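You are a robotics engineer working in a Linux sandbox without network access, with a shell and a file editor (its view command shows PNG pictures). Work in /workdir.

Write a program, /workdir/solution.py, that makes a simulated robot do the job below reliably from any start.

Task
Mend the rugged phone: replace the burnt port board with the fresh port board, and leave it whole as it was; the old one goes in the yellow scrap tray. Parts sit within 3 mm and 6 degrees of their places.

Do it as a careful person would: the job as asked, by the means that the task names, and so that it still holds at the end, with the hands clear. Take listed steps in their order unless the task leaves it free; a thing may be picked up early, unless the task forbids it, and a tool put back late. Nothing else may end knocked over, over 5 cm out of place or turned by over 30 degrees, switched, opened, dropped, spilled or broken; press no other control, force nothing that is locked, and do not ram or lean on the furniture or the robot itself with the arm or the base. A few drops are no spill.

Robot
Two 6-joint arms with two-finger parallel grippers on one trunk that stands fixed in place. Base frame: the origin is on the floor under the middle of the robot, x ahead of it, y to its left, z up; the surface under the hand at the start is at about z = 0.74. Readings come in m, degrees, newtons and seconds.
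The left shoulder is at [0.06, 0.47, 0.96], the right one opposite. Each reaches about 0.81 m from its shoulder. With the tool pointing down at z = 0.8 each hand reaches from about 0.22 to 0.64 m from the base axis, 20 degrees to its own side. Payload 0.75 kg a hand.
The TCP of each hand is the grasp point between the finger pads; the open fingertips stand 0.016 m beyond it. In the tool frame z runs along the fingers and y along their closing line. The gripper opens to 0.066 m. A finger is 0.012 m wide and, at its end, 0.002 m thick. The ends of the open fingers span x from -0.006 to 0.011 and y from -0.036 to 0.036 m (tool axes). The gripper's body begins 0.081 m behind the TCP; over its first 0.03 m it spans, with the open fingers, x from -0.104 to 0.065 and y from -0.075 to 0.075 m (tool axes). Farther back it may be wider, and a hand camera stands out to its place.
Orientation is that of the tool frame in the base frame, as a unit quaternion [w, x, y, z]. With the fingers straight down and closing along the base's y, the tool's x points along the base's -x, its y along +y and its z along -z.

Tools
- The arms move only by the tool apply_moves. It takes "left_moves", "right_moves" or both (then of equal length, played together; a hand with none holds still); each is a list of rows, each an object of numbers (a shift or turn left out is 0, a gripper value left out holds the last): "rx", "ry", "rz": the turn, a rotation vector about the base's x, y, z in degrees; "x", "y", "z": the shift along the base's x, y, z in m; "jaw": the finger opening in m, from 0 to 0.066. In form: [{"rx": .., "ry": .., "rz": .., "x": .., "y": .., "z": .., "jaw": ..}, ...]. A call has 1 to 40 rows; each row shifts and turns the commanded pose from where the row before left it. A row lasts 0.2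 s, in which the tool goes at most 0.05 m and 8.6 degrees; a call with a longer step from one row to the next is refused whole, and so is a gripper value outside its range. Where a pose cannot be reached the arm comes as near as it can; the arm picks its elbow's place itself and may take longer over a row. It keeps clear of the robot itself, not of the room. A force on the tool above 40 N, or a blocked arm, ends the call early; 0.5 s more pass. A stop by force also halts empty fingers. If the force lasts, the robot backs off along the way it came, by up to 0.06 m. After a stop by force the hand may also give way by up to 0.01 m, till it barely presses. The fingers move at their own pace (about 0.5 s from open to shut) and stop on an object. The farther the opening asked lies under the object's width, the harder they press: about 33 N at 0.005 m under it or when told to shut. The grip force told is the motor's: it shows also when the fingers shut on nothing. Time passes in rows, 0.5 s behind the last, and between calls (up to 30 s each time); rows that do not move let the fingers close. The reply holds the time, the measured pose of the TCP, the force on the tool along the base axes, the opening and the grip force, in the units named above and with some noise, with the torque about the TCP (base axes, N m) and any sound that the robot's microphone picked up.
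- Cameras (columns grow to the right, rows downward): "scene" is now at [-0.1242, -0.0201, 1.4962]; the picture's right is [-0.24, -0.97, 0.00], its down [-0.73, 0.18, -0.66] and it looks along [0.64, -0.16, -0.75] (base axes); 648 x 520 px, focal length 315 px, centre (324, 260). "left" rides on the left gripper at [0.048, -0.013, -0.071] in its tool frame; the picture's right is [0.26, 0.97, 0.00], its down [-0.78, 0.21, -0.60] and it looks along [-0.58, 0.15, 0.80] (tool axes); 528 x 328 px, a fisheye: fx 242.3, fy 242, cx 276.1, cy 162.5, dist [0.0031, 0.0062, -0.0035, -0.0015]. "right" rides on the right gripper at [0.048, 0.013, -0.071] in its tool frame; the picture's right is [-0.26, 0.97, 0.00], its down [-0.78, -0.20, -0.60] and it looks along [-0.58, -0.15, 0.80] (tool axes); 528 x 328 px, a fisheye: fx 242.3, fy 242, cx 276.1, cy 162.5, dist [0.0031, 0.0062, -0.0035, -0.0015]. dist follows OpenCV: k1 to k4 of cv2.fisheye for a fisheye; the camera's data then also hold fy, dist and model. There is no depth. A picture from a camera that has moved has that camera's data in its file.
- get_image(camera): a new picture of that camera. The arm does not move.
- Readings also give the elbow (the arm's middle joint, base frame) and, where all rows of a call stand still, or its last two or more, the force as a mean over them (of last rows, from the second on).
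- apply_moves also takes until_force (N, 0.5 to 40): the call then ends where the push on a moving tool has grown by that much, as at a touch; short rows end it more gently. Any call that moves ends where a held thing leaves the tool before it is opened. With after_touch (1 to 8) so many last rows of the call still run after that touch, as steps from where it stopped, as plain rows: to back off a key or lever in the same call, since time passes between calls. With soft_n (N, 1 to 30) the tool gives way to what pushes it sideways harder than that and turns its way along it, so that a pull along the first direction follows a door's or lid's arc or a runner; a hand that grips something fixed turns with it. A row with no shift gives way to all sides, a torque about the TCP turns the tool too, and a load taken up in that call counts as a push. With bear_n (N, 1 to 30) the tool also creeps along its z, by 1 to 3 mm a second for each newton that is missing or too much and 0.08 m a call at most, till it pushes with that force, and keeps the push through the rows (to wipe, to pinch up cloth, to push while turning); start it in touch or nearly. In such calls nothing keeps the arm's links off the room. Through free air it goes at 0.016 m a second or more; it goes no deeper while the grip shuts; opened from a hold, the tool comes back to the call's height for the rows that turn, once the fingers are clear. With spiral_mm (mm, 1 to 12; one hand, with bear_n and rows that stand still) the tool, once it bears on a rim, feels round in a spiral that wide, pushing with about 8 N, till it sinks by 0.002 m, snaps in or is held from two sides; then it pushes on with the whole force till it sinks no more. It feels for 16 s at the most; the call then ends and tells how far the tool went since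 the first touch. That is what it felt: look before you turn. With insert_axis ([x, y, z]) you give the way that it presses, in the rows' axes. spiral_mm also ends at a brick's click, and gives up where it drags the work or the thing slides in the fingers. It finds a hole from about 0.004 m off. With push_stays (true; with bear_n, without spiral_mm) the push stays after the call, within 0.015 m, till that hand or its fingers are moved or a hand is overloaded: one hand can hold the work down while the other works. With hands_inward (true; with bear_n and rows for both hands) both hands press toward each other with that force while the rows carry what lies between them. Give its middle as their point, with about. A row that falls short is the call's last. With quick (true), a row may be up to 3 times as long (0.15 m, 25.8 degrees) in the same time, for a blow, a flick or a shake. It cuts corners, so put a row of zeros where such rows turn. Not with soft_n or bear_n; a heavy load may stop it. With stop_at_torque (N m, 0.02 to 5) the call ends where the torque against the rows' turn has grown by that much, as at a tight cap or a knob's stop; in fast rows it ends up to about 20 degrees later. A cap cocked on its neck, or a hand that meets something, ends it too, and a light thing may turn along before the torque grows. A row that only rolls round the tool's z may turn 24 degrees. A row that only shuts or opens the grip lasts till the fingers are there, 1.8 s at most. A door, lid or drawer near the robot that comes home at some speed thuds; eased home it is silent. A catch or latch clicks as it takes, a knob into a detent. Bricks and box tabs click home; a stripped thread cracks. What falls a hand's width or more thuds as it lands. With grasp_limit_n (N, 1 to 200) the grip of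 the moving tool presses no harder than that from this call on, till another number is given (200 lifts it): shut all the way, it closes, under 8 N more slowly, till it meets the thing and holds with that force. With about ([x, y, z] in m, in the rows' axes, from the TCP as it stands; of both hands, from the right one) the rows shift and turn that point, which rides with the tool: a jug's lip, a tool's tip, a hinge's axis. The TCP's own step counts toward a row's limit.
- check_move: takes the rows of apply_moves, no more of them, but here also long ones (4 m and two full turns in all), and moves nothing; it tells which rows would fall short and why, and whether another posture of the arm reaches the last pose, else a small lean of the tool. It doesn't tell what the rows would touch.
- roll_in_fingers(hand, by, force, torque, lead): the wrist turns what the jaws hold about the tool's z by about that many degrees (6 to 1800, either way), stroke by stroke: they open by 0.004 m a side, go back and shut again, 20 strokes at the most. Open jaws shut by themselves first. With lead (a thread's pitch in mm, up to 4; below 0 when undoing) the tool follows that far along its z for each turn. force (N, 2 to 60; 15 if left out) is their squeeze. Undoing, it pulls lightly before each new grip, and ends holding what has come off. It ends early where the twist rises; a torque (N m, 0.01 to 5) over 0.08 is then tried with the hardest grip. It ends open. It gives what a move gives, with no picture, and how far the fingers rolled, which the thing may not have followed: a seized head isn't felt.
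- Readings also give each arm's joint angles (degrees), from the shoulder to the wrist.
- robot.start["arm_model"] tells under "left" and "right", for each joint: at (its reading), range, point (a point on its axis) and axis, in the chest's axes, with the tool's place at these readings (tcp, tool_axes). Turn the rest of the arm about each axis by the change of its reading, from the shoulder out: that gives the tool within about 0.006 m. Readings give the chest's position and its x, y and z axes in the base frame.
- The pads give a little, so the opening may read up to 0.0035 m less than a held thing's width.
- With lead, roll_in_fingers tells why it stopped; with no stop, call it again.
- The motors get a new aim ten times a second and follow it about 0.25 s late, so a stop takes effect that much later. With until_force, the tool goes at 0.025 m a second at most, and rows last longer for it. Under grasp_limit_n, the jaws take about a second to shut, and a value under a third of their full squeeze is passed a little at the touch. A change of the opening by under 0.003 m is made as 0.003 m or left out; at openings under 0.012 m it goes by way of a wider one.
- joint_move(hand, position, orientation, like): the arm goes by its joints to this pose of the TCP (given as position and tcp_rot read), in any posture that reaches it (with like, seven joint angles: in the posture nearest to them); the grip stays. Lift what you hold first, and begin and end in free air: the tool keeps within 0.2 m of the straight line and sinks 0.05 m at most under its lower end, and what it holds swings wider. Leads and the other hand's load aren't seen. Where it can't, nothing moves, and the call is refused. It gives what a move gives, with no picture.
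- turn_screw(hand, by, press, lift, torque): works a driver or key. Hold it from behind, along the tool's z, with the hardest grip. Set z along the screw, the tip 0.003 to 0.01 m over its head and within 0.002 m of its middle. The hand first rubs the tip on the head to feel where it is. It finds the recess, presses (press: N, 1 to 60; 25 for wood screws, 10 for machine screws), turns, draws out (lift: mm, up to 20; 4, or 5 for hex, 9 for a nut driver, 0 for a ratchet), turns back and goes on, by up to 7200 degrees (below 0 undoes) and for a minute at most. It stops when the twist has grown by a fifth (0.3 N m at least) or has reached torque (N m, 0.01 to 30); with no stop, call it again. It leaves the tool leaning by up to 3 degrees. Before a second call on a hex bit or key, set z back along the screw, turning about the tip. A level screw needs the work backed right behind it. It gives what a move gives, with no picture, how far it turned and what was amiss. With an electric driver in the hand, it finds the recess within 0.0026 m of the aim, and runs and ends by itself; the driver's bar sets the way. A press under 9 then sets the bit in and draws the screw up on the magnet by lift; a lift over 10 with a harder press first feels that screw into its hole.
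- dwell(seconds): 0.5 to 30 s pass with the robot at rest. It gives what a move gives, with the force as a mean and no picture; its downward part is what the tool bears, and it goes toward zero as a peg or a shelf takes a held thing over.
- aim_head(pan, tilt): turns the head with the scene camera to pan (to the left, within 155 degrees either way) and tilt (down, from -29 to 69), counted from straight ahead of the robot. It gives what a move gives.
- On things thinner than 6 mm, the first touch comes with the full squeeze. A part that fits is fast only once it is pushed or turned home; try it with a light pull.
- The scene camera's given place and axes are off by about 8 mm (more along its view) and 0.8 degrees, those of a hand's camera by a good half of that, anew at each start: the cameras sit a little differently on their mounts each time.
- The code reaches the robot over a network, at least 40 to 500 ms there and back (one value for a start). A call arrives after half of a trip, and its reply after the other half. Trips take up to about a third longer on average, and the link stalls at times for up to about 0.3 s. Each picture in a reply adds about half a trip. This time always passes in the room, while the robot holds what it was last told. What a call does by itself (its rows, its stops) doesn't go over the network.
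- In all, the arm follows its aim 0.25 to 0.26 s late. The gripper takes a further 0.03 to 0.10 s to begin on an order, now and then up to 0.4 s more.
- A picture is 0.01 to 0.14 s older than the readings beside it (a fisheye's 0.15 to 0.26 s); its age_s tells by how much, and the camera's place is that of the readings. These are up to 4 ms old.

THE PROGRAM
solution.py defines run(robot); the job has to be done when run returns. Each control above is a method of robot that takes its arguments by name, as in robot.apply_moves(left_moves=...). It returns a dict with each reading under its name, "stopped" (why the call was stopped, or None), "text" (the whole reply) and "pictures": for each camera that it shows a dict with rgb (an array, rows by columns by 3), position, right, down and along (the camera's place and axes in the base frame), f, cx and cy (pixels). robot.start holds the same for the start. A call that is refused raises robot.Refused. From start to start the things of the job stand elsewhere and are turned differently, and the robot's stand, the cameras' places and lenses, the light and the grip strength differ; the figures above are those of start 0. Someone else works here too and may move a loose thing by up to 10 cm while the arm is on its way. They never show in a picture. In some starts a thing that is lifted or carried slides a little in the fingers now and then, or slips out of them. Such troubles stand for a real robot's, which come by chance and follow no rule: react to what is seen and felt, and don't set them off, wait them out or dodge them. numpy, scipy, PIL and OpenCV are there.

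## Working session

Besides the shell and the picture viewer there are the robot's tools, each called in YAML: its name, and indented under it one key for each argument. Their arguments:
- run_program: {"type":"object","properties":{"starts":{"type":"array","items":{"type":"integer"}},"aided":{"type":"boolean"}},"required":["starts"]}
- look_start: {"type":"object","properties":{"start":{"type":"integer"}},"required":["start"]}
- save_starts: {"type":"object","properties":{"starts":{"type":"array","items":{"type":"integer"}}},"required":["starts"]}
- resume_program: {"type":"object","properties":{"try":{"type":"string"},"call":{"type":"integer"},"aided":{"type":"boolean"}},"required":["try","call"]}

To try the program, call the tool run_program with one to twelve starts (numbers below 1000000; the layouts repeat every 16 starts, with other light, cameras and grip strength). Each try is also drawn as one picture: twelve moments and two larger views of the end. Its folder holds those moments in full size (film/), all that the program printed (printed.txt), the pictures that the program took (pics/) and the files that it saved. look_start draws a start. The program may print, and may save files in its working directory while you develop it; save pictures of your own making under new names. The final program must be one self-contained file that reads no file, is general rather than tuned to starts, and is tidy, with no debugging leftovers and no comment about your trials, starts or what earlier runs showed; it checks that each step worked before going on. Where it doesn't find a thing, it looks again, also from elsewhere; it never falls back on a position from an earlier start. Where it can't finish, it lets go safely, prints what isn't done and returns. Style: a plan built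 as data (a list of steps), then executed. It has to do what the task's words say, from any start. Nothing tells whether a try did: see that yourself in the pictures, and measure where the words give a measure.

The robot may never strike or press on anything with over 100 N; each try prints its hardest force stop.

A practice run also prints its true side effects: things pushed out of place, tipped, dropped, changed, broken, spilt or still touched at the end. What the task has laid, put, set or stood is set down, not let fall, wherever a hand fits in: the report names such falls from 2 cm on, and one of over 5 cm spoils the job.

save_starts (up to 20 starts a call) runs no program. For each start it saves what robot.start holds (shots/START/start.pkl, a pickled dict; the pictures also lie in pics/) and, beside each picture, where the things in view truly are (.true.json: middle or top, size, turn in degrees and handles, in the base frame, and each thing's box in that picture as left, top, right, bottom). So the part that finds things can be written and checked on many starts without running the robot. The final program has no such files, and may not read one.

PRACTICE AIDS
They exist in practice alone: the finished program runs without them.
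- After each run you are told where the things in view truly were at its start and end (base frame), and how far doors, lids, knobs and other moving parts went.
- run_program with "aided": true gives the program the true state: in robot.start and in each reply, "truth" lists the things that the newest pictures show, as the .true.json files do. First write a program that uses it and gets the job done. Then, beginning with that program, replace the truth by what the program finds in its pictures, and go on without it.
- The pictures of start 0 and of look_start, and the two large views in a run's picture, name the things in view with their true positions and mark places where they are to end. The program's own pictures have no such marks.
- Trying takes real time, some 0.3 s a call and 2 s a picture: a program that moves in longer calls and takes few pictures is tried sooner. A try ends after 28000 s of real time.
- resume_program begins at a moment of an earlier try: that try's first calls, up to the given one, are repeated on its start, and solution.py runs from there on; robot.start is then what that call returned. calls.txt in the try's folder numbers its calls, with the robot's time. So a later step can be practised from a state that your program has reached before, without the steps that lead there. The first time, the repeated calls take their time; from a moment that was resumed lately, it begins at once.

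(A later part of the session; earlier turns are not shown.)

View /workdir/runs/071_start144/film.png

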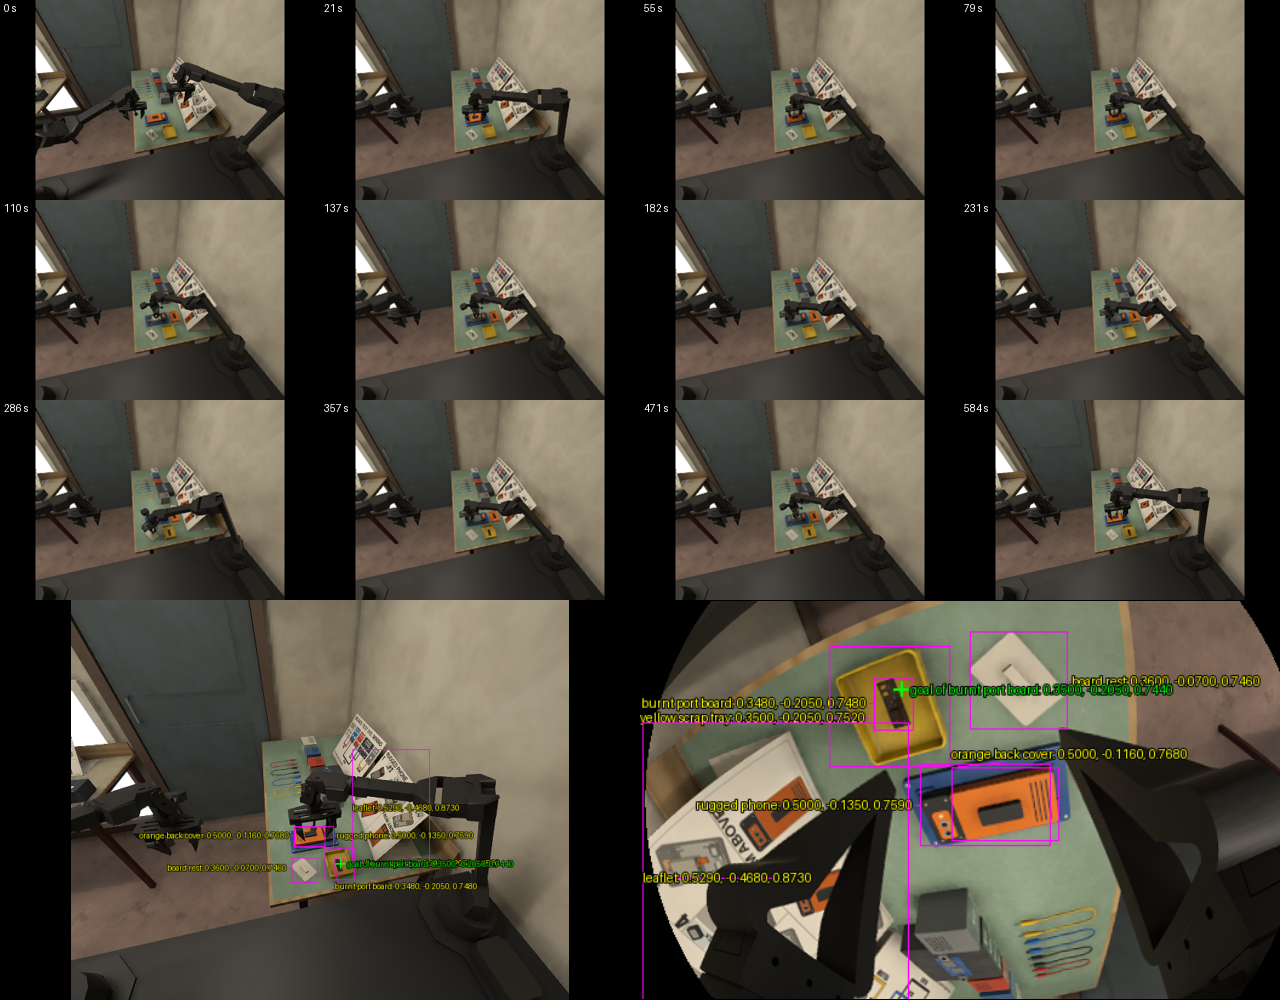

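View /workdir/pics/s1.png

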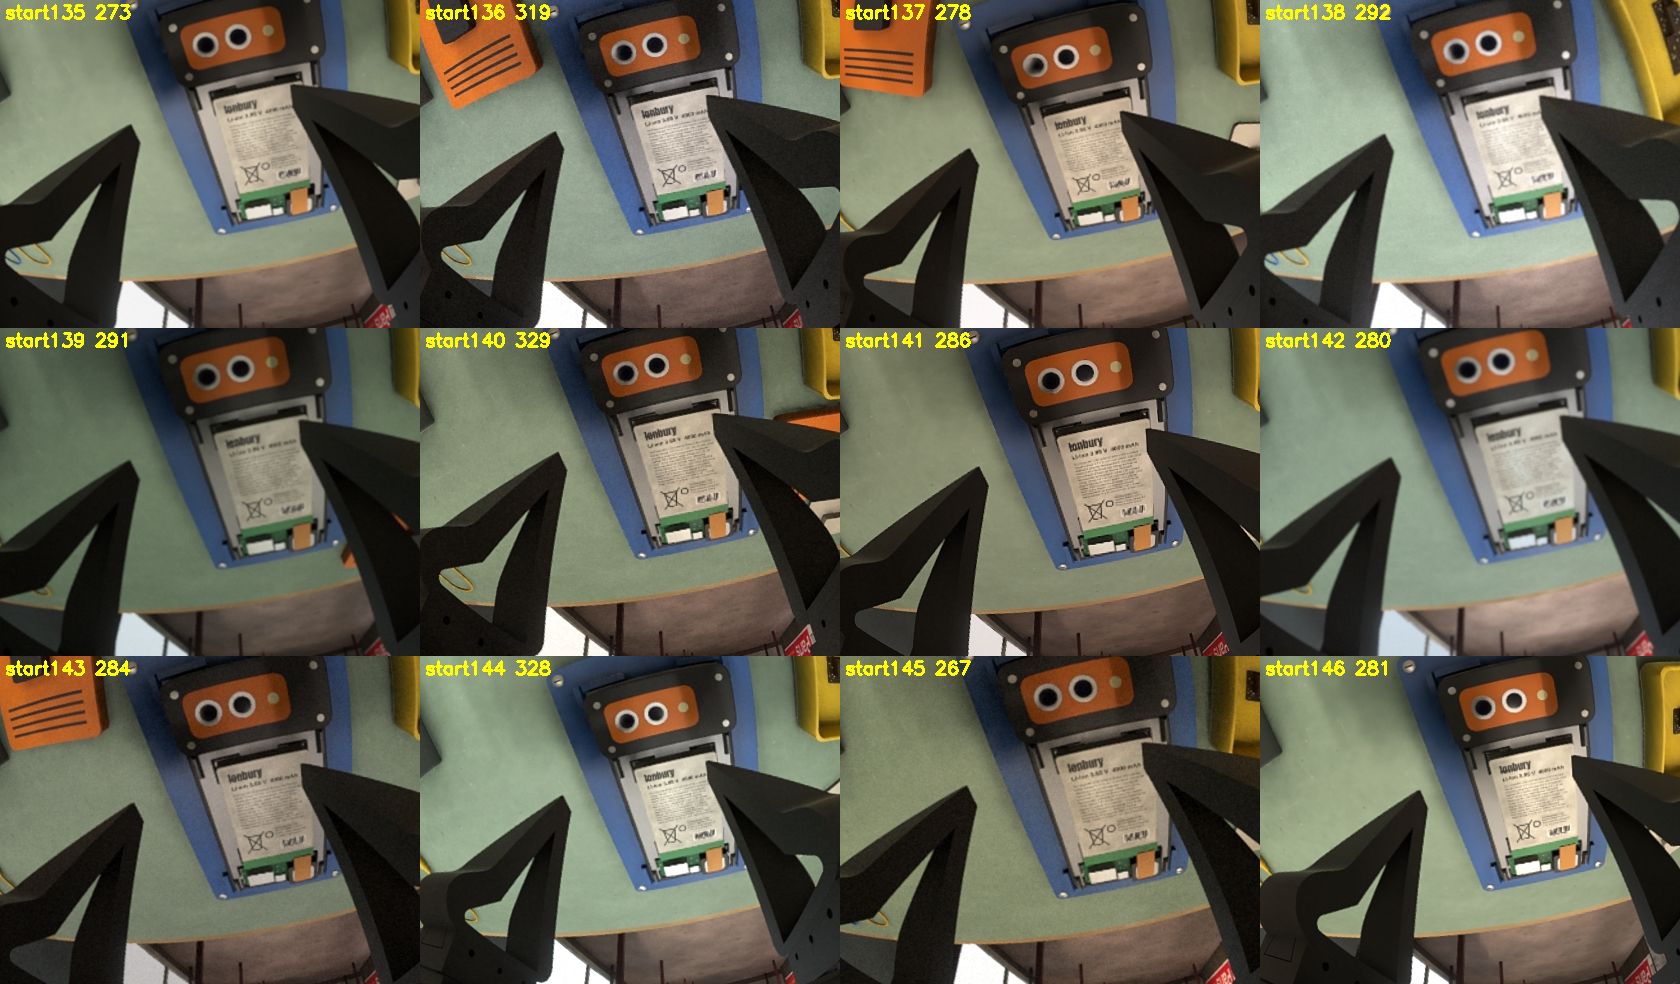

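run_program:
  starts: [147,148,149,150,151,152,153,154,155,156,157,158]

```text
start 147: the program ran to its end; ended at 449 s after 316 calls; force stops 0; side effects: none; picture: runs/072_start147/film.png
truly, at the start (base frame, m): fresh port board middle [0.418, -0.067, 0.756], turned 163.0 degrees; orange back cover middle [0.55, -0.166, 0.768], turned 180.0 degrees; yellow scrap tray top [0.4, -0.255, 0.744], turned -180.0 degrees; leaflet middle [0.571, -0.526, 0.873], turned -172.0 degrees; yellow scrap tray middle [0.4, -0.255, 0.752], turned -180.0 degrees; board rest middle [0.418, -0.067, 0.746], turned 163.0 degrees; rugged phone middle [0.55, -0.185, 0.759], turned 180.0 degrees
truly, at the end (base frame, m): fresh port board middle [0.55, -0.123, 0.761], turned -180.0 degrees; orange back cover middle [0.55, -0.166, 0.768], turned -180.0 degrees; burnt port board middle [0.4, -0.255, 0.748], turned 180.0 degrees; yellow scrap tray top [0.4, -0.255, 0.744], turned -180.0 degrees; yellow scrap tray middle [0.4, -0.255, 0.752], turned -180.0 degrees; board rest middle [0.418, -0.067, 0.746], turned 163.0 degrees; rugged phone middle [0.55, -0.185, 0.759], turned -180.0 degrees; leaflet middle [0.571, -0.526, 0.873], turned -172.0 degrees
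The phone is mended, and the burnt board lies in the tray.

start 148: the program ran to its end; ended at 440 s after 288 calls; force stops 0; side effects: none; picture: runs/072_start148/film.png
truly, at the start (base frame, m): fresh port board middle [0.337, -0.024, 0.756], turned 173.0 degrees; orange back cover middle [0.5, -0.116, 0.768], turned 180.0 degrees; yellow scrap tray top [0.35, -0.205, 0.744], turned -180.0 degrees; leaflet middle [0.515, -0.484, 0.873], turned 176.0 degrees; board rest middle [0.337, -0.024, 0.746], turned 173.0 degrees; yellow scrap tray middle [0.35, -0.205, 0.752], turned -180.0 degrees; rugged phone middle [0.5, -0.135, 0.759], turned 180.0 degrees
truly, at the end (base frame, m): fresh port board middle [0.5, -0.073, 0.761], turned 180.0 degrees; orange back cover middle [0.5, -0.115, 0.768], turned -180.0 degrees; burnt port board middle [0.351, -0.205, 0.748], turned 179.0 degrees; yellow scrap tray top [0.35, -0.205, 0.744], turned -180.0 degrees; yellow scrap tray middle [0.35, -0.205, 0.752], turned -180.0 degrees; board rest middle [0.337, -0.024, 0.746], turned 173.0 degrees; rugged phone middle [0.5, -0.135, 0.759], turned -180.0 degrees; leaflet middle [0.515, -0.484, 0.873], turned 176.0 degrees
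The phone is mended, and the burnt board lies in the tray.

start 149: the program ran to its end; ended at 467 s after 295 calls; force stops 0; side effects: none; picture: runs/072_start149/film.png
truly, at the start (base frame, m): fresh port board middle [0.331, -0.048, 0.756], turned -148.0 degrees; orange back cover middle [0.5, -0.116, 0.768], turned 180.0 degrees; yellow scrap tray top [0.35, -0.205, 0.744], turned -180.0 degrees; yellow scrap tray middle [0.35, -0.205, 0.752], turned -180.0 degrees; board rest middle [0.331, -0.048, 0.746], turned -148.0 degrees; leaflet middle [0.522, -0.489, 0.873], turned -179.0 degrees; rugged phone middle [0.5, -0.135, 0.759], turned 180.0 degrees
truly, at the end (base frame, m): fresh port board middle [0.5, -0.073, 0.761], turned -180.0 degrees; orange back cover middle [0.5, -0.115, 0.768], turned -180.0 degrees; burnt port board middle [0.348, -0.207, 0.748], turned 180.0 degrees; yellow scrap tray top [0.35, -0.205, 0.744], turned -180.0 degrees; board rest middle [0.331, -0.048, 0.746], turned -148.0 degrees; yellow scrap tray middle [0.35, -0.205, 0.752], turned -180.0 degrees; rugged phone middle [0.5, -0.135, 0.759], turned -180.0 degrees; leaflet middle [0.522, -0.489, 0.873], turned -179.0 degrees
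The phone is mended, and the burnt board lies in the tray.

start 150: the program ran to its end; ended at 415 s after 301 calls; force stops 0; side effects: none; picture: runs/072_start150/film.png
truly, at the start (base frame, m): fresh port board middle [0.357, -0.029, 0.756], turned -152.0 degrees; orange back cover middle [0.5, -0.116, 0.768], turned 180.0 degrees; yellow scrap tray top [0.35, -0.205, 0.744], turned -180.0 degrees; board rest middle [0.357, -0.029, 0.746], turned -152.0 degrees; leaflet middle [0.492, -0.447, 0.873], turned -180.0 degrees; yellow scrap tray middle [0.35, -0.205, 0.752], turned -180.0 degrees; rugged phone middle [0.5, -0.135, 0.759], turned 180.0 degrees
truly, at the end (base frame, m): fresh port board middle [0.5, -0.073, 0.761], turned -180.0 degrees; orange back cover middle [0.5, -0.116, 0.768], turned -180.0 degrees; burnt port board middle [0.351, -0.206, 0.748], turned 180.0 degrees; yellow scrap tray top [0.35, -0.205, 0.744], turned 180.0 degrees; yellow scrap tray middle [0.35, -0.205, 0.752], turned 180.0 degrees; board rest middle [0.357, -0.029, 0.746], turned -152.0 degrees; rugged phone middle [0.5, -0.135, 0.759], turned -180.0 degrees; leaflet middle [0.492, -0.447, 0.873], turned -180.0 degrees
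The phone is mended, and the burnt board lies in the tray.

start 151: the program ran to its end; ended at 521 s after 346 calls; force stops 0; side effects: none; picture: runs/072_start151/film.png
truly, at the start (base frame, m): fresh port board middle [0.329, -0.042, 0.756], turned -175.0 degrees; orange back cover middle [0.5, -0.116, 0.768], turned 180.0 degrees; yellow scrap tray top [0.35, -0.205, 0.744], turned -180.0 degrees; leaflet middle [0.536, -0.478, 0.873], turned 173.0 degrees; board rest middle [0.329, -0.042, 0.746], turned -175.0 degrees; yellow scrap tray middle [0.35, -0.205, 0.752], turned -180.0 degrees; rugged phone middle [0.5, -0.135, 0.759], turned 180.0 degrees
truly, at the end (base frame, m): fresh port board middle [0.5, -0.074, 0.761], turned 180.0 degrees; orange back cover middle [0.5, -0.116, 0.768], turned -180.0 degrees; burnt port board middle [0.35, -0.206, 0.748], turned 179.0 degrees; yellow scrap tray top [0.35, -0.205, 0.744], turned -180.0 degrees; board rest middle [0.329, -0.042, 0.746], turned -175.0 degrees; yellow scrap tray middle [0.35, -0.205, 0.752], turned -180.0 degrees; rugged phone middle [0.5, -0.135, 0.759], turned -180.0 degrees; leaflet middle [0.536, -0.478, 0.873], turned 173.0 degrees
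put the speaker back: the speaker isn't where it was
The phone is mended, and the burnt board lies in the tray.

start 152: the program ran to its end; ended at 393 s after 296 calls; force stops 0; side effects: none; picture: runs/072_start152/film.png
truly, at the start (base frame, m): fresh port board middle [0.374, -0.074, 0.756], turned -177.0 degrees; orange back cover middle [0.5, -0.116, 0.768], turned -180.0 degrees; yellow scrap tray top [0.35, -0.205, 0.744], turned -180.0 degrees; yellow scrap tray middle [0.35, -0.205, 0.752], turned -180.0 degrees; rugged phone middle [0.5, -0.135, 0.759], turned -180.0 degrees; board rest middle [0.374, -0.074, 0.746], turned -177.0 degrees; leaflet middle [0.497, -0.483, 0.873], turned 176.0 degrees
truly, at the end (base frame, m): fresh port board middle [0.5, -0.073, 0.761], turned -180.0 degrees; orange back cover middle [0.5, -0.115, 0.768], turned -180.0 degrees; burnt port board middle [0.349, -0.207, 0.748], turned 179.0 degrees; yellow scrap tray top [0.35, -0.205, 0.744], turned 180.0 degrees; board rest middle [0.375, -0.074, 0.746], turned -177.0 degrees; yellow scrap tray middle [0.35, -0.205, 0.752], turned 180.0 degrees; rugged phone middle [0.5, -0.135, 0.759], turned -180.0 degrees; leaflet middle [0.497, -0.483, 0.873], turned 176.0 degrees
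put the battery back: the battery isn't where it was
The phone is mended, and the burnt board lies in the tray.

start 153: the program ran to its end; ended at 480 s after 331 calls; force stops 0; side effects: none; picture: runs/072_start153/film.png
truly, at the start (base frame, m): fresh port board middle [0.345, -0.08, 0.756], turned 170.0 degrees; orange back cover middle [0.5, -0.116, 0.768], turned 180.0 degrees; yellow scrap tray top [0.35, -0.205, 0.744], turned -180.0 degrees; leaflet middle [0.543, -0.436, 0.873], turned 162.0 degrees; board rest middle [0.345, -0.08, 0.746], turned 170.0 degrees; rugged phone middle [0.5, -0.135, 0.759], turned 180.0 degrees; yellow scrap tray middle [0.35, -0.205, 0.752], turned -180.0 degrees
truly, at the end (base frame, m): fresh port board middle [0.501, -0.073, 0.761], turned -180.0 degrees; orange back cover middle [0.5, -0.115, 0.768], turned -180.0 degrees; burnt port board middle [0.348, -0.206, 0.748], turned 179.0 degrees; yellow scrap tray top [0.35, -0.205, 0.744], turned 180.0 degrees; board rest middle [0.345, -0.08, 0.746], turned 170.0 degrees; yellow scrap tray middle [0.35, -0.205, 0.752], turned 180.0 degrees; rugged phone middle [0.5, -0.135, 0.759], turned -180.0 degrees; leaflet middle [0.543, -0.436, 0.873], turned 162.0 degrees
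put the battery back: the battery isn't where it was
The phone is mended, and the burnt board lies in the tray.

start 154: the program ran to its end; ended at 453 s after 305 calls; force stops 0; side effects: none; picture: runs/072_start154/film.png
truly, at the start (base frame, m): fresh port board middle [0.32, -0.049, 0.756], turned 169.0 degrees; orange back cover middle [0.5, -0.116, 0.768], turned 180.0 degrees; yellow scrap tray top [0.374, -0.181, 0.744], turned 112.0 degrees; yellow scrap tray middle [0.374, -0.181, 0.752], turned 112.0 degrees; rugged phone middle [0.5, -0.135, 0.759], turned 180.0 degrees; leaflet middle [0.511, -0.468, 0.873], turned 178.0 degrees; board rest middle [0.32, -0.049, 0.746], turned 169.0 degrees
truly, at the end (base frame, m): fresh port board middle [0.499, -0.073, 0.761], turned 180.0 degrees; orange back cover middle [0.5, -0.116, 0.768], turned 180.0 degrees; burnt port board middle [0.374, -0.181, 0.748], turned 113.0 degrees; yellow scrap tray top [0.374, -0.181, 0.744], turned 112.0 degrees; board rest middle [0.32, -0.049, 0.746], turned 169.0 degrees; yellow scrap tray middle [0.374, -0.181, 0.752], turned 112.0 degrees; rugged phone middle [0.5, -0.135, 0.759], turned 180.0 degrees; leaflet middle [0.511, -0.468, 0.873], turned 178.0 degrees
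The phone is mended, and the burnt board lies in the tray.

start 155: the program ran to its end; ended at 530 s after 337 calls; force stops 0; side effects: none; picture: runs/072_start155/film.png
truly, at the start (base frame, m): fresh port board middle [0.323, -0.102, 0.756], turned 168.0 degrees; orange back cover middle [0.5, -0.116, 0.768], turned 180.0 degrees; yellow scrap tray top [0.35, -0.205, 0.744], turned -180.0 degrees; leaflet middle [0.501, -0.423, 0.873], turned 165.0 degrees; board rest middle [0.323, -0.102, 0.746], turned 168.0 degrees; yellow scrap tray middle [0.35, -0.205, 0.752], turned -180.0 degrees; rugged phone middle [0.5, -0.135, 0.759], turned 180.0 degrees
truly, at the end (base frame, m): fresh port board middle [0.5, -0.073, 0.761], turned -180.0 degrees; orange back cover middle [0.5, -0.116, 0.768], turned -180.0 degrees; burnt port board middle [0.35, -0.204, 0.748], turned 180.0 degrees; yellow scrap tray top [0.35, -0.205, 0.744], turned -180.0 degrees; board rest middle [0.323, -0.102, 0.746], turned 168.0 degrees; yellow scrap tray middle [0.35, -0.205, 0.752], turned -180.0 degrees; rugged phone middle [0.5, -0.135, 0.759], turned -180.0 degrees; leaflet middle [0.501, -0.423, 0.873], turned 165.0 degrees
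put the battery back: the battery isn't in its seat
The phone is mended, and the burnt board lies in the tray.

start 156: the program ran to its end; ended at 409 s after 299 calls; force stops 0; side effects: none; picture: runs/072_start156/film.png
truly, at the start (base frame, m): fresh port board middle [0.344, -0.02, 0.756], turned 169.0 degrees; orange back cover middle [0.5, -0.116, 0.768], turned 180.0 degrees; yellow scrap tray top [0.35, -0.205, 0.744], turned -180.0 degrees; board rest middle [0.344, -0.02, 0.746], turned 169.0 degrees; yellow scrap tray middle [0.35, -0.205, 0.752], turned -180.0 degrees; rugged phone middle [0.5, -0.135, 0.759], turned 180.0 degrees; leaflet middle [0.544, -0.433, 0.873], turned -174.0 degrees
truly, at the end (base frame, m): fresh port board middle [0.5, -0.072, 0.761], turned 180.0 degrees; orange back cover middle [0.5, -0.115, 0.768], turned -180.0 degrees; burnt port board middle [0.347, -0.204, 0.748], turned -180.0 degrees; yellow scrap tray top [0.35, -0.205, 0.744], turned -180.0 degrees; yellow scrap tray middle [0.35, -0.205, 0.752], turned -180.0 degrees; board rest middle [0.344, -0.02, 0.746], turned 169.0 degrees; rugged phone middle [0.5, -0.135, 0.759], turned 180.0 degrees; leaflet middle [0.544, -0.433, 0.873], turned -174.0 degrees
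The phone is mended, and the burnt board lies in the tray.

start 157: the program ran to its end; ended at 442 s after 296 calls; force stops 0; side effects: none; picture: runs/072_start157/film.png
truly, at the start (base frame, m): fresh port board middle [0.333, -0.074, 0.756], turned 155.0 degrees; orange back cover middle [0.5, -0.166, 0.768], turned 180.0 degrees; yellow scrap tray top [0.35, -0.255, 0.744], turned -180.0 degrees; leaflet middle [0.501, -0.518, 0.873], turned 178.0 degrees; board rest middle [0.333, -0.074, 0.746], turned 155.0 degrees; yellow scrap tray middle [0.35, -0.255, 0.752], turned -180.0 degrees; rugged phone middle [0.5, -0.185, 0.759], turned 180.0 degrees
truly, at the end (base frame, m): fresh port board middle [0.5, -0.123, 0.761], turned 180.0 degrees; orange back cover middle [0.5, -0.166, 0.768], turned -180.0 degrees; burnt port board middle [0.349, -0.261, 0.748], turned 180.0 degrees; yellow scrap tray top [0.349, -0.261, 0.744], turned -180.0 degrees; yellow scrap tray middle [0.349, -0.261, 0.752], turned -180.0 degrees; board rest middle [0.333, -0.074, 0.746], turned 155.0 degrees; rugged phone middle [0.5, -0.185, 0.759], turned -180.0 degrees; leaflet middle [0.501, -0.518, 0.873], turned 178.0 degrees
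put the battery back: the battery isn't where it was
The phone is mended, and the burnt board lies in the tray.

start 158: the program ran to its end; ended at 516 s after 332 calls; force stops 0; side effects: none; picture: runs/072_start158/film.png
truly, at the start (base frame, m): fresh port board middle [0.328, -0.08, 0.756], turned -174.0 degrees; orange back cover middle [0.5, -0.116, 0.768], turned -180.0 degrees; yellow scrap tray top [0.35, -0.205, 0.744], turned -180.0 degrees; board rest middle [0.328, -0.08, 0.746], turned -174.0 degrees; yellow scrap tray middle [0.35, -0.205, 0.752], turned -180.0 degrees; rugged phone middle [0.5, -0.135, 0.759], turned -180.0 degrees; leaflet middle [0.518, -0.459, 0.873], turned -179.0 degrees
truly, at the end (base frame, m): fresh port board middle [0.499, -0.073, 0.761], turned -179.0 degrees; orange back cover middle [0.5, -0.116, 0.768], turned -180.0 degrees; burnt port board middle [0.348, -0.206, 0.748], turned 180.0 degrees; yellow scrap tray top [0.35, -0.205, 0.744], turned -180.0 degrees; board rest middle [0.328, -0.08, 0.746], turned -174.0 degrees; yellow scrap tray middle [0.35, -0.205, 0.752], turned -180.0 degrees; rugged phone middle [0.5, -0.135, 0.759], turned -180.0 degrees; leaflet middle [0.518, -0.459, 0.873], turned -179.0 degrees
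press the cover home: the cover doesn't come to rest over its seat
The phone is mended, and the burnt board lies in the tray.
```

```bash
cd /workdir && cat src/a_geom.py src/b_model.py
```

```text
"""Replace the burnt port board of the rugged phone with the fresh one.

The right hand does the work. Its camera fits simple models of the things to each picture; the screwed-down
holder fixes the work frame, and so tells where the fingertips truly are. The plan is at the end of this file.
"""
from collections import namedtuple
from itertools import islice, product

import cv2
import numpy as np
from scipy.optimize import linprog
from scipy.spatial.transform import Rotation

MM = 0.001
DEG = np.pi / 180


class Trouble(Exception):
    """Something that keeps a step from being done."""


# ---------------------------------------------------------------- poses

def pose(position=(0, 0, 0), rotation=None):
    """A rigid pose as a 4 x 4 matrix."""
    out = np.eye(4)
    out[:3, 3] = position
    if rotation is not None:
        out[:3, :3] = rotation
    return out


def turn(axis, degrees):
    return Rotation.from_euler(axis, degrees, degrees=True).as_matrix()


def flat_pose(x, y, z, yaw=0.0):
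    return pose((x, y, z), turn("z", yaw))


def hand_pose(position, yaw=0.0, pitch=0.0):
    """The hand pointing down, with its camera facing along the yaw and its tips leaning ahead by the pitch."""
    return pose(position, turn("z", yaw) @ turn("y", -pitch) @ np.diag([-1.0, 1.0, -1.0]))


def inverse(t):
    return pose(-t[:3, :3].T @ t[:3, 3], t[:3, :3].T)


def apply(t, points):
    return np.asarray(points) @ t[:3, :3].T + t[:3, 3]


def nudge(step):
    """The pose of a shift and a rotation vector, six numbers in all."""
    return pose(step[:3], Rotation.from_rotvec(step[3:]).as_matrix())


def as_step(t):
    return np.r_[t[:3, 3], Rotation.from_matrix(t[:3, :3]).as_rotvec()]


def gap(target, actual):
    """Shift and rotation vector, along the outer axes, from one pose to another."""
    rotation = Rotation.from_matrix(target[:3, :3] @ actual[:3, :3].T)
    return np.r_[target[:3, 3] - actual[:3, 3], rotation.as_rotvec()]


def shifted(t, step):
    """A pose shifted along the outer axes and, with six numbers, turned about them."""
    rotation = t[:3, :3] if len(step) == 3 else nudge(step)[:3, :3] @ t[:3, :3]
    return pose(t[:3, 3] + step[:3], rotation)


def raised(t, height):
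    return shifted(t, np.array([0, 0, height]))


def yaw_of(t):
    return np.degrees(np.arctan2(t[1, 0], t[0, 0]))


def tilt_of(t):
    return np.degrees(np.arccos(min(t[2, 2], 1)))


def wrap(degrees):
    return (degrees + 180) % 360 - 180


def spread(shift_mm, turn_deg):
    """Six sizes for a pose's shift and turn; each argument is one number or three."""
    return np.r_[np.broadcast_to(shift_mm, 3) * MM, np.broadcast_to(turn_deg, 3) * DEG]


def lattice(x=None, y=None, z=None, rx=None, ry=None, rz=None):
    """All steps with some shifts (mm) and turns (degrees), each given as its reach and stride."""
    values = [np.arange(-int(axis[0] / axis[1]), int(axis[0] / axis[1]) + 1) * axis[1] if axis else [0]
              for axis in (x, y, z, rx, ry, rz)]
    return np.stack(np.meshgrid(*values), -1).reshape(-1, 6) * spread(1, 1)


def grid(half_x, half_y, cell):
    """Places on a level grid about the origin, by rows of y and columns of x."""
    return np.stack(np.meshgrid(*[np.arange(-int(half / cell), int(half / cell) + 1) * cell
                                  for half in (half_x, half_y)], [0.0]), -1)[:, :, 0]


# ---------------------------------------------------------------- what the things look like
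# A shape is a list of upright blocks: x, y, width, length, corner radius, bottom, top (mm) and colour. A block's top
# shows as an edge; with "foot" its bottom does too, with "plain" neither does, and a "hollow" block is edges alone.
# A "soft" block marks a shape that is rounded off, so that only its outline shows, and less sharply.

BENCH_Z = 0.74
COLOURS = {"bench": (120, 150, 130), "blue": (60, 80, 130), "black": (45, 47, 48), "orange": (200, 105, 45),
           "steel": (175, 180, 180), "green": (90, 160, 115), "gold": (225, 205, 120), "rest": (165, 165, 160),
           "yellow": (170, 145, 20), "floor": (125, 130, 135), "label": (175, 180, 170), "band": (45, 135, 80),
           "flex": (200, 125, 50), "brown": (45, 36, 25), "foil": (100, 103, 98), "rib": (62, 64, 66),
           "tin": (220, 222, 222), "brass": (125, 95, 30), "sheen": (80, 80, 82)}


def disc(x, y, size, bottom, top, colour):
    return (x, y, size, size, size / 2, bottom, top, colour)


def capped(x, y, width, length, radius, bottom, top, side, colour):
    return [(x, y, width, length, radius, bottom, top - 0.05, side, "plain"),
            (x, y, width, length, radius, top - 0.05, top, colour)]


def rib(x, y, width, length, height):
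    return (x, y, width, length, 0, 7, 7 + height, "rib", "foot")


def brackets(y, width, length, across, along, height):
    """Four corner brackets, 1.4 mm thick, round a pocket."""
    w, l = width / 2 + 1.4, length / 2 + 1.4
    return [block for i in (-1, 1) for j in (-1, 1) for block in (
        rib(i * (w - across / 2), y + j * (l - 0.7), across, 1.4, height),
        rib(i * (w - 0.7), y + j * (l - along / 2), 1.4, along, height))]


def walls(width, length, thickness, bottom, top):
    across, along, rest = width - thickness, length - thickness, (thickness / 2, bottom, top, "yellow", "plain")
    return [block for side in (-0.5, 0.5) for block in (
        (0, side * along, across, thickness, *rest), (side * across, 0, thickness, along, *rest))]


def board(base, metal, pads):
    return ([(0, 0, 56.3, 20.2, 1, 0, 1.15, base)] + capped(14.7, -1.8, 18.7, 11.6, 0.3, 1.15, 7.75, base, metal)
            + capped(0.15, 6.4, 7.6, 7, 0.5, 1.15, 4.1, base, metal)
            + [(x, -4.5, 4.2, 5.3, 0.2, 1.15, 1.65, pads) for x in (-22.05, -14.05)])


SHAPES = {
    "holder": [(0, 0, 116, 200, 6, 0, 10, "blue", "foot")]
    + [disc(x, y, 6.2, 10, 10.5, "steel") for x in (-51.1, 51.1) for y in (-93.6, 93.6)],
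    "phone": [(0, 0, 75.8, 159.8, 7, 0, 7, "black", "foot"), (0, 19, 70.3, 114.4, 1, 7, 7.05, "floor"),
              (0, -61.15, 75.5, 37.6, 7, 7, 18.5, "black"), (6, -61.2, 46.25, 22.15, 5.5, 18.5, 19.6, "orange")]
    + [disc(x, -61.2, 11.75, 19.6, 20.4, "steel") for x in (4, 19.05)]
    + [disc(x, -61.2, 7.65, 20.4, 20.45, "black") for x in (4, 19.05)]
    + [disc(x, y, 3.55, 18.5, 18.8, "steel") for x in (-31.1, 31.1) for y in (-48.3, -73.4)]
    + brackets(62.05, 57.2, 21.2, 10.4, 8.9, 2.85) + brackets(5.95, 49.05, 77.05, 15.5, 13.85, 2.6)
    + [rib(-12.1, y, 13.5, 1.75, 4.3) for y in (50.55, 73.55)]
    + [rib(x, y, 2.4, 12.4, 4.7) for x in (-33.25, 33.25) for y in (-31.6, 70.1)],
    "cover": [(0, 0, 76.2, 121.8, 5.5, 0, 12.9, "orange", "foot"),
              (0, -7.8, 23.6, 51.6, 3.3, 12.9, 21.6, "black", "foot")],
    "battery": capped(0, -11.9, 48.15, 76.3, 2.1, 0, 9.6, "foil", "label")
    + [(0, 22.15, 48.15, 8.2, 0.2, 9.6, 9.65, "band"), (-16, 37.2, 12.35, 26.6, 0.3, 9.85, 10.45, "flex")],
    "speaker": [(0, 0, 21.85, 19.85, 2.4, 0, 7.8, "black", "foot"), (0, 0, 16.25, 14.15, 3.4, 7.8, 8.1, "steel")],
    "upturned speaker": [(0, 0, 21.85, 19.85, 2.4, 0, 8.1, "sheen", "foot", "soft")],
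    "speaker on edge": [(0, 0, 7.8, 20.85, 0, 0, 20.85, "black", "foot", "soft"),
                        (4, 0, 0.4, 15.2, 0, 2.8, 18, "steel", "foot")],
    "burnt board": board("brown", "brown", "brass"),
    "fresh board": board("green", "tin", "gold"),
    "board rest": [(0, 0, 90, 60, 5.2, 0, 3.85, "rest"), (0, 0, 44, 10, 0.5, 3.85, 12, "rest", "plain")],
    "tray": [(0, 0, 108, 88, 8, 0, 25, "yellow", "hollow", "soft"), (0, 0, 106, 85, 8, 0, 4, "yellow", "foot")]
    + walls(106, 85, 4, 0, 23) + walls(108, 88, 5, 23, 25),
}

# The speaker is so small that it may tumble if it falls; these are the forms in which it is then found.
FORMS = {"speaker": ["speaker", "upturned speaker", "speaker on edge"]}

Part = namedtuple("Part", "seat ribs leeway")
Grasp = namedtuple("Grasp", "pose yaw width opening cost")


def part(seat, ribs, leeway):
    """A part's seat in the phone, the height of the ribs round it and how far off it may lie there (mm, degrees)."""
    return Part(pose(np.array(seat) * MM), ribs * MM, spread(leeway[:3], (4, 4, leeway[3])))


def grasps(middle, pitch, sides, ahead=0, turning=35):
    """The ways to grip a shape, the usual one first: it costs something to pitch the hand otherwise, or to turn it.

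    A pair of sides is given by the hand's yaw, the width between the fingers and their opening (mm, degrees).
    """
    ways = []
    for (yaw, width, opening), half, more in product(sides, (0, 180), range(-30, 31, 10)):
        tips = hand_pose(np.array([ahead, 0, 4 * abs(more) * DEG]) * MM, 0, pitch + more)
        at, cost = flat_pose(*np.array(middle) * MM, yaw + half) @ tips, turning * (yaw + half != sides[0][0])
        ways.append(Grasp(at, yaw + half, width * MM, opening * MM, cost + abs(more)))
    return sorted(ways, key=lambda grasp: grasp.cost)


PARTS = {
    "cover": part((0, 19, 7), 4.7, (1.6, 1.6, 3.2, 1.5)),
    "battery": part((0, 17.9, 7), 2.6, (1.1, 1.1, 1.5, 1.5)),
    "speaker": part((-16.7, 62, 8.3), 3.0, (1.8, 1.2, 1.5, 4.5)),
    "burnt board": part((0, 62, 7), 2.85, (1.1, 1.1, 1.5, 2.0)),
    "fresh board": part((0, 62, 7), 2.85, (1.1, 1.1, 1.5, 2.0)),
}

GRASPS = {
    "cover": grasps((0, -7.8, 14.8), 0, [(0, 50.8, 62), (90, 22.6, 34)]),
    "battery": grasps((0, -12, 2.4), 0, [(90, 47.1, 60)]),
    "speaker": grasps((0, 0, 4.4), 12, [(0, 18.8, 28), (90, 20.8, 30)]),
    "upturned speaker": grasps((0, 0, 4), -31, [(0, 19.8, 30), (90, 19.8, 30)], ahead=2, turning=0),
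    "speaker on edge": grasps((0, 0, 12), 0, [(0, 19.8, 30)]),
    "burnt board": grasps((13.4, -1.75, 3.6), 16, [(0, 10.8, 19)]),
    "fresh board": grasps((13.4, -1.75, 3.6), 16, [(0, 10.8, 19)]),
}

# The hand's frame lies between the fingertips. A finger is given by its edges and by cuts across it (mm).
TIPS = pose((4.3 * MM, 0, 15 * MM))
MOUNT = nudge(np.array([42.7, 11.0, -83.0, -25.68, -33.36, 100.83]) * spread(1, 1))
FINGER_EDGES = [((-5.8, 0.06, -2.16), (-29.55, 6.63, -66), 30), ((3.5, -0.05, 0), (-3.5, -0.13, -0.05), 8),
                ((11.71, 17.73, -36), (5.04, 2.23, -1.44), 24)]
FINGER_CUTS = [(0, -5, 5, 0, 1.6), (-55, -25.5, 15.4, 5.5, 26.3), (-62, -28, 23, 6.2, 26), (-66, -30, 24.7, 6.6, 26),
               (-71, -31.5, 24, 7, 26), (-76, -32, 20, 7.5, 26), (-92, -32, 20, 8, 26)]
```

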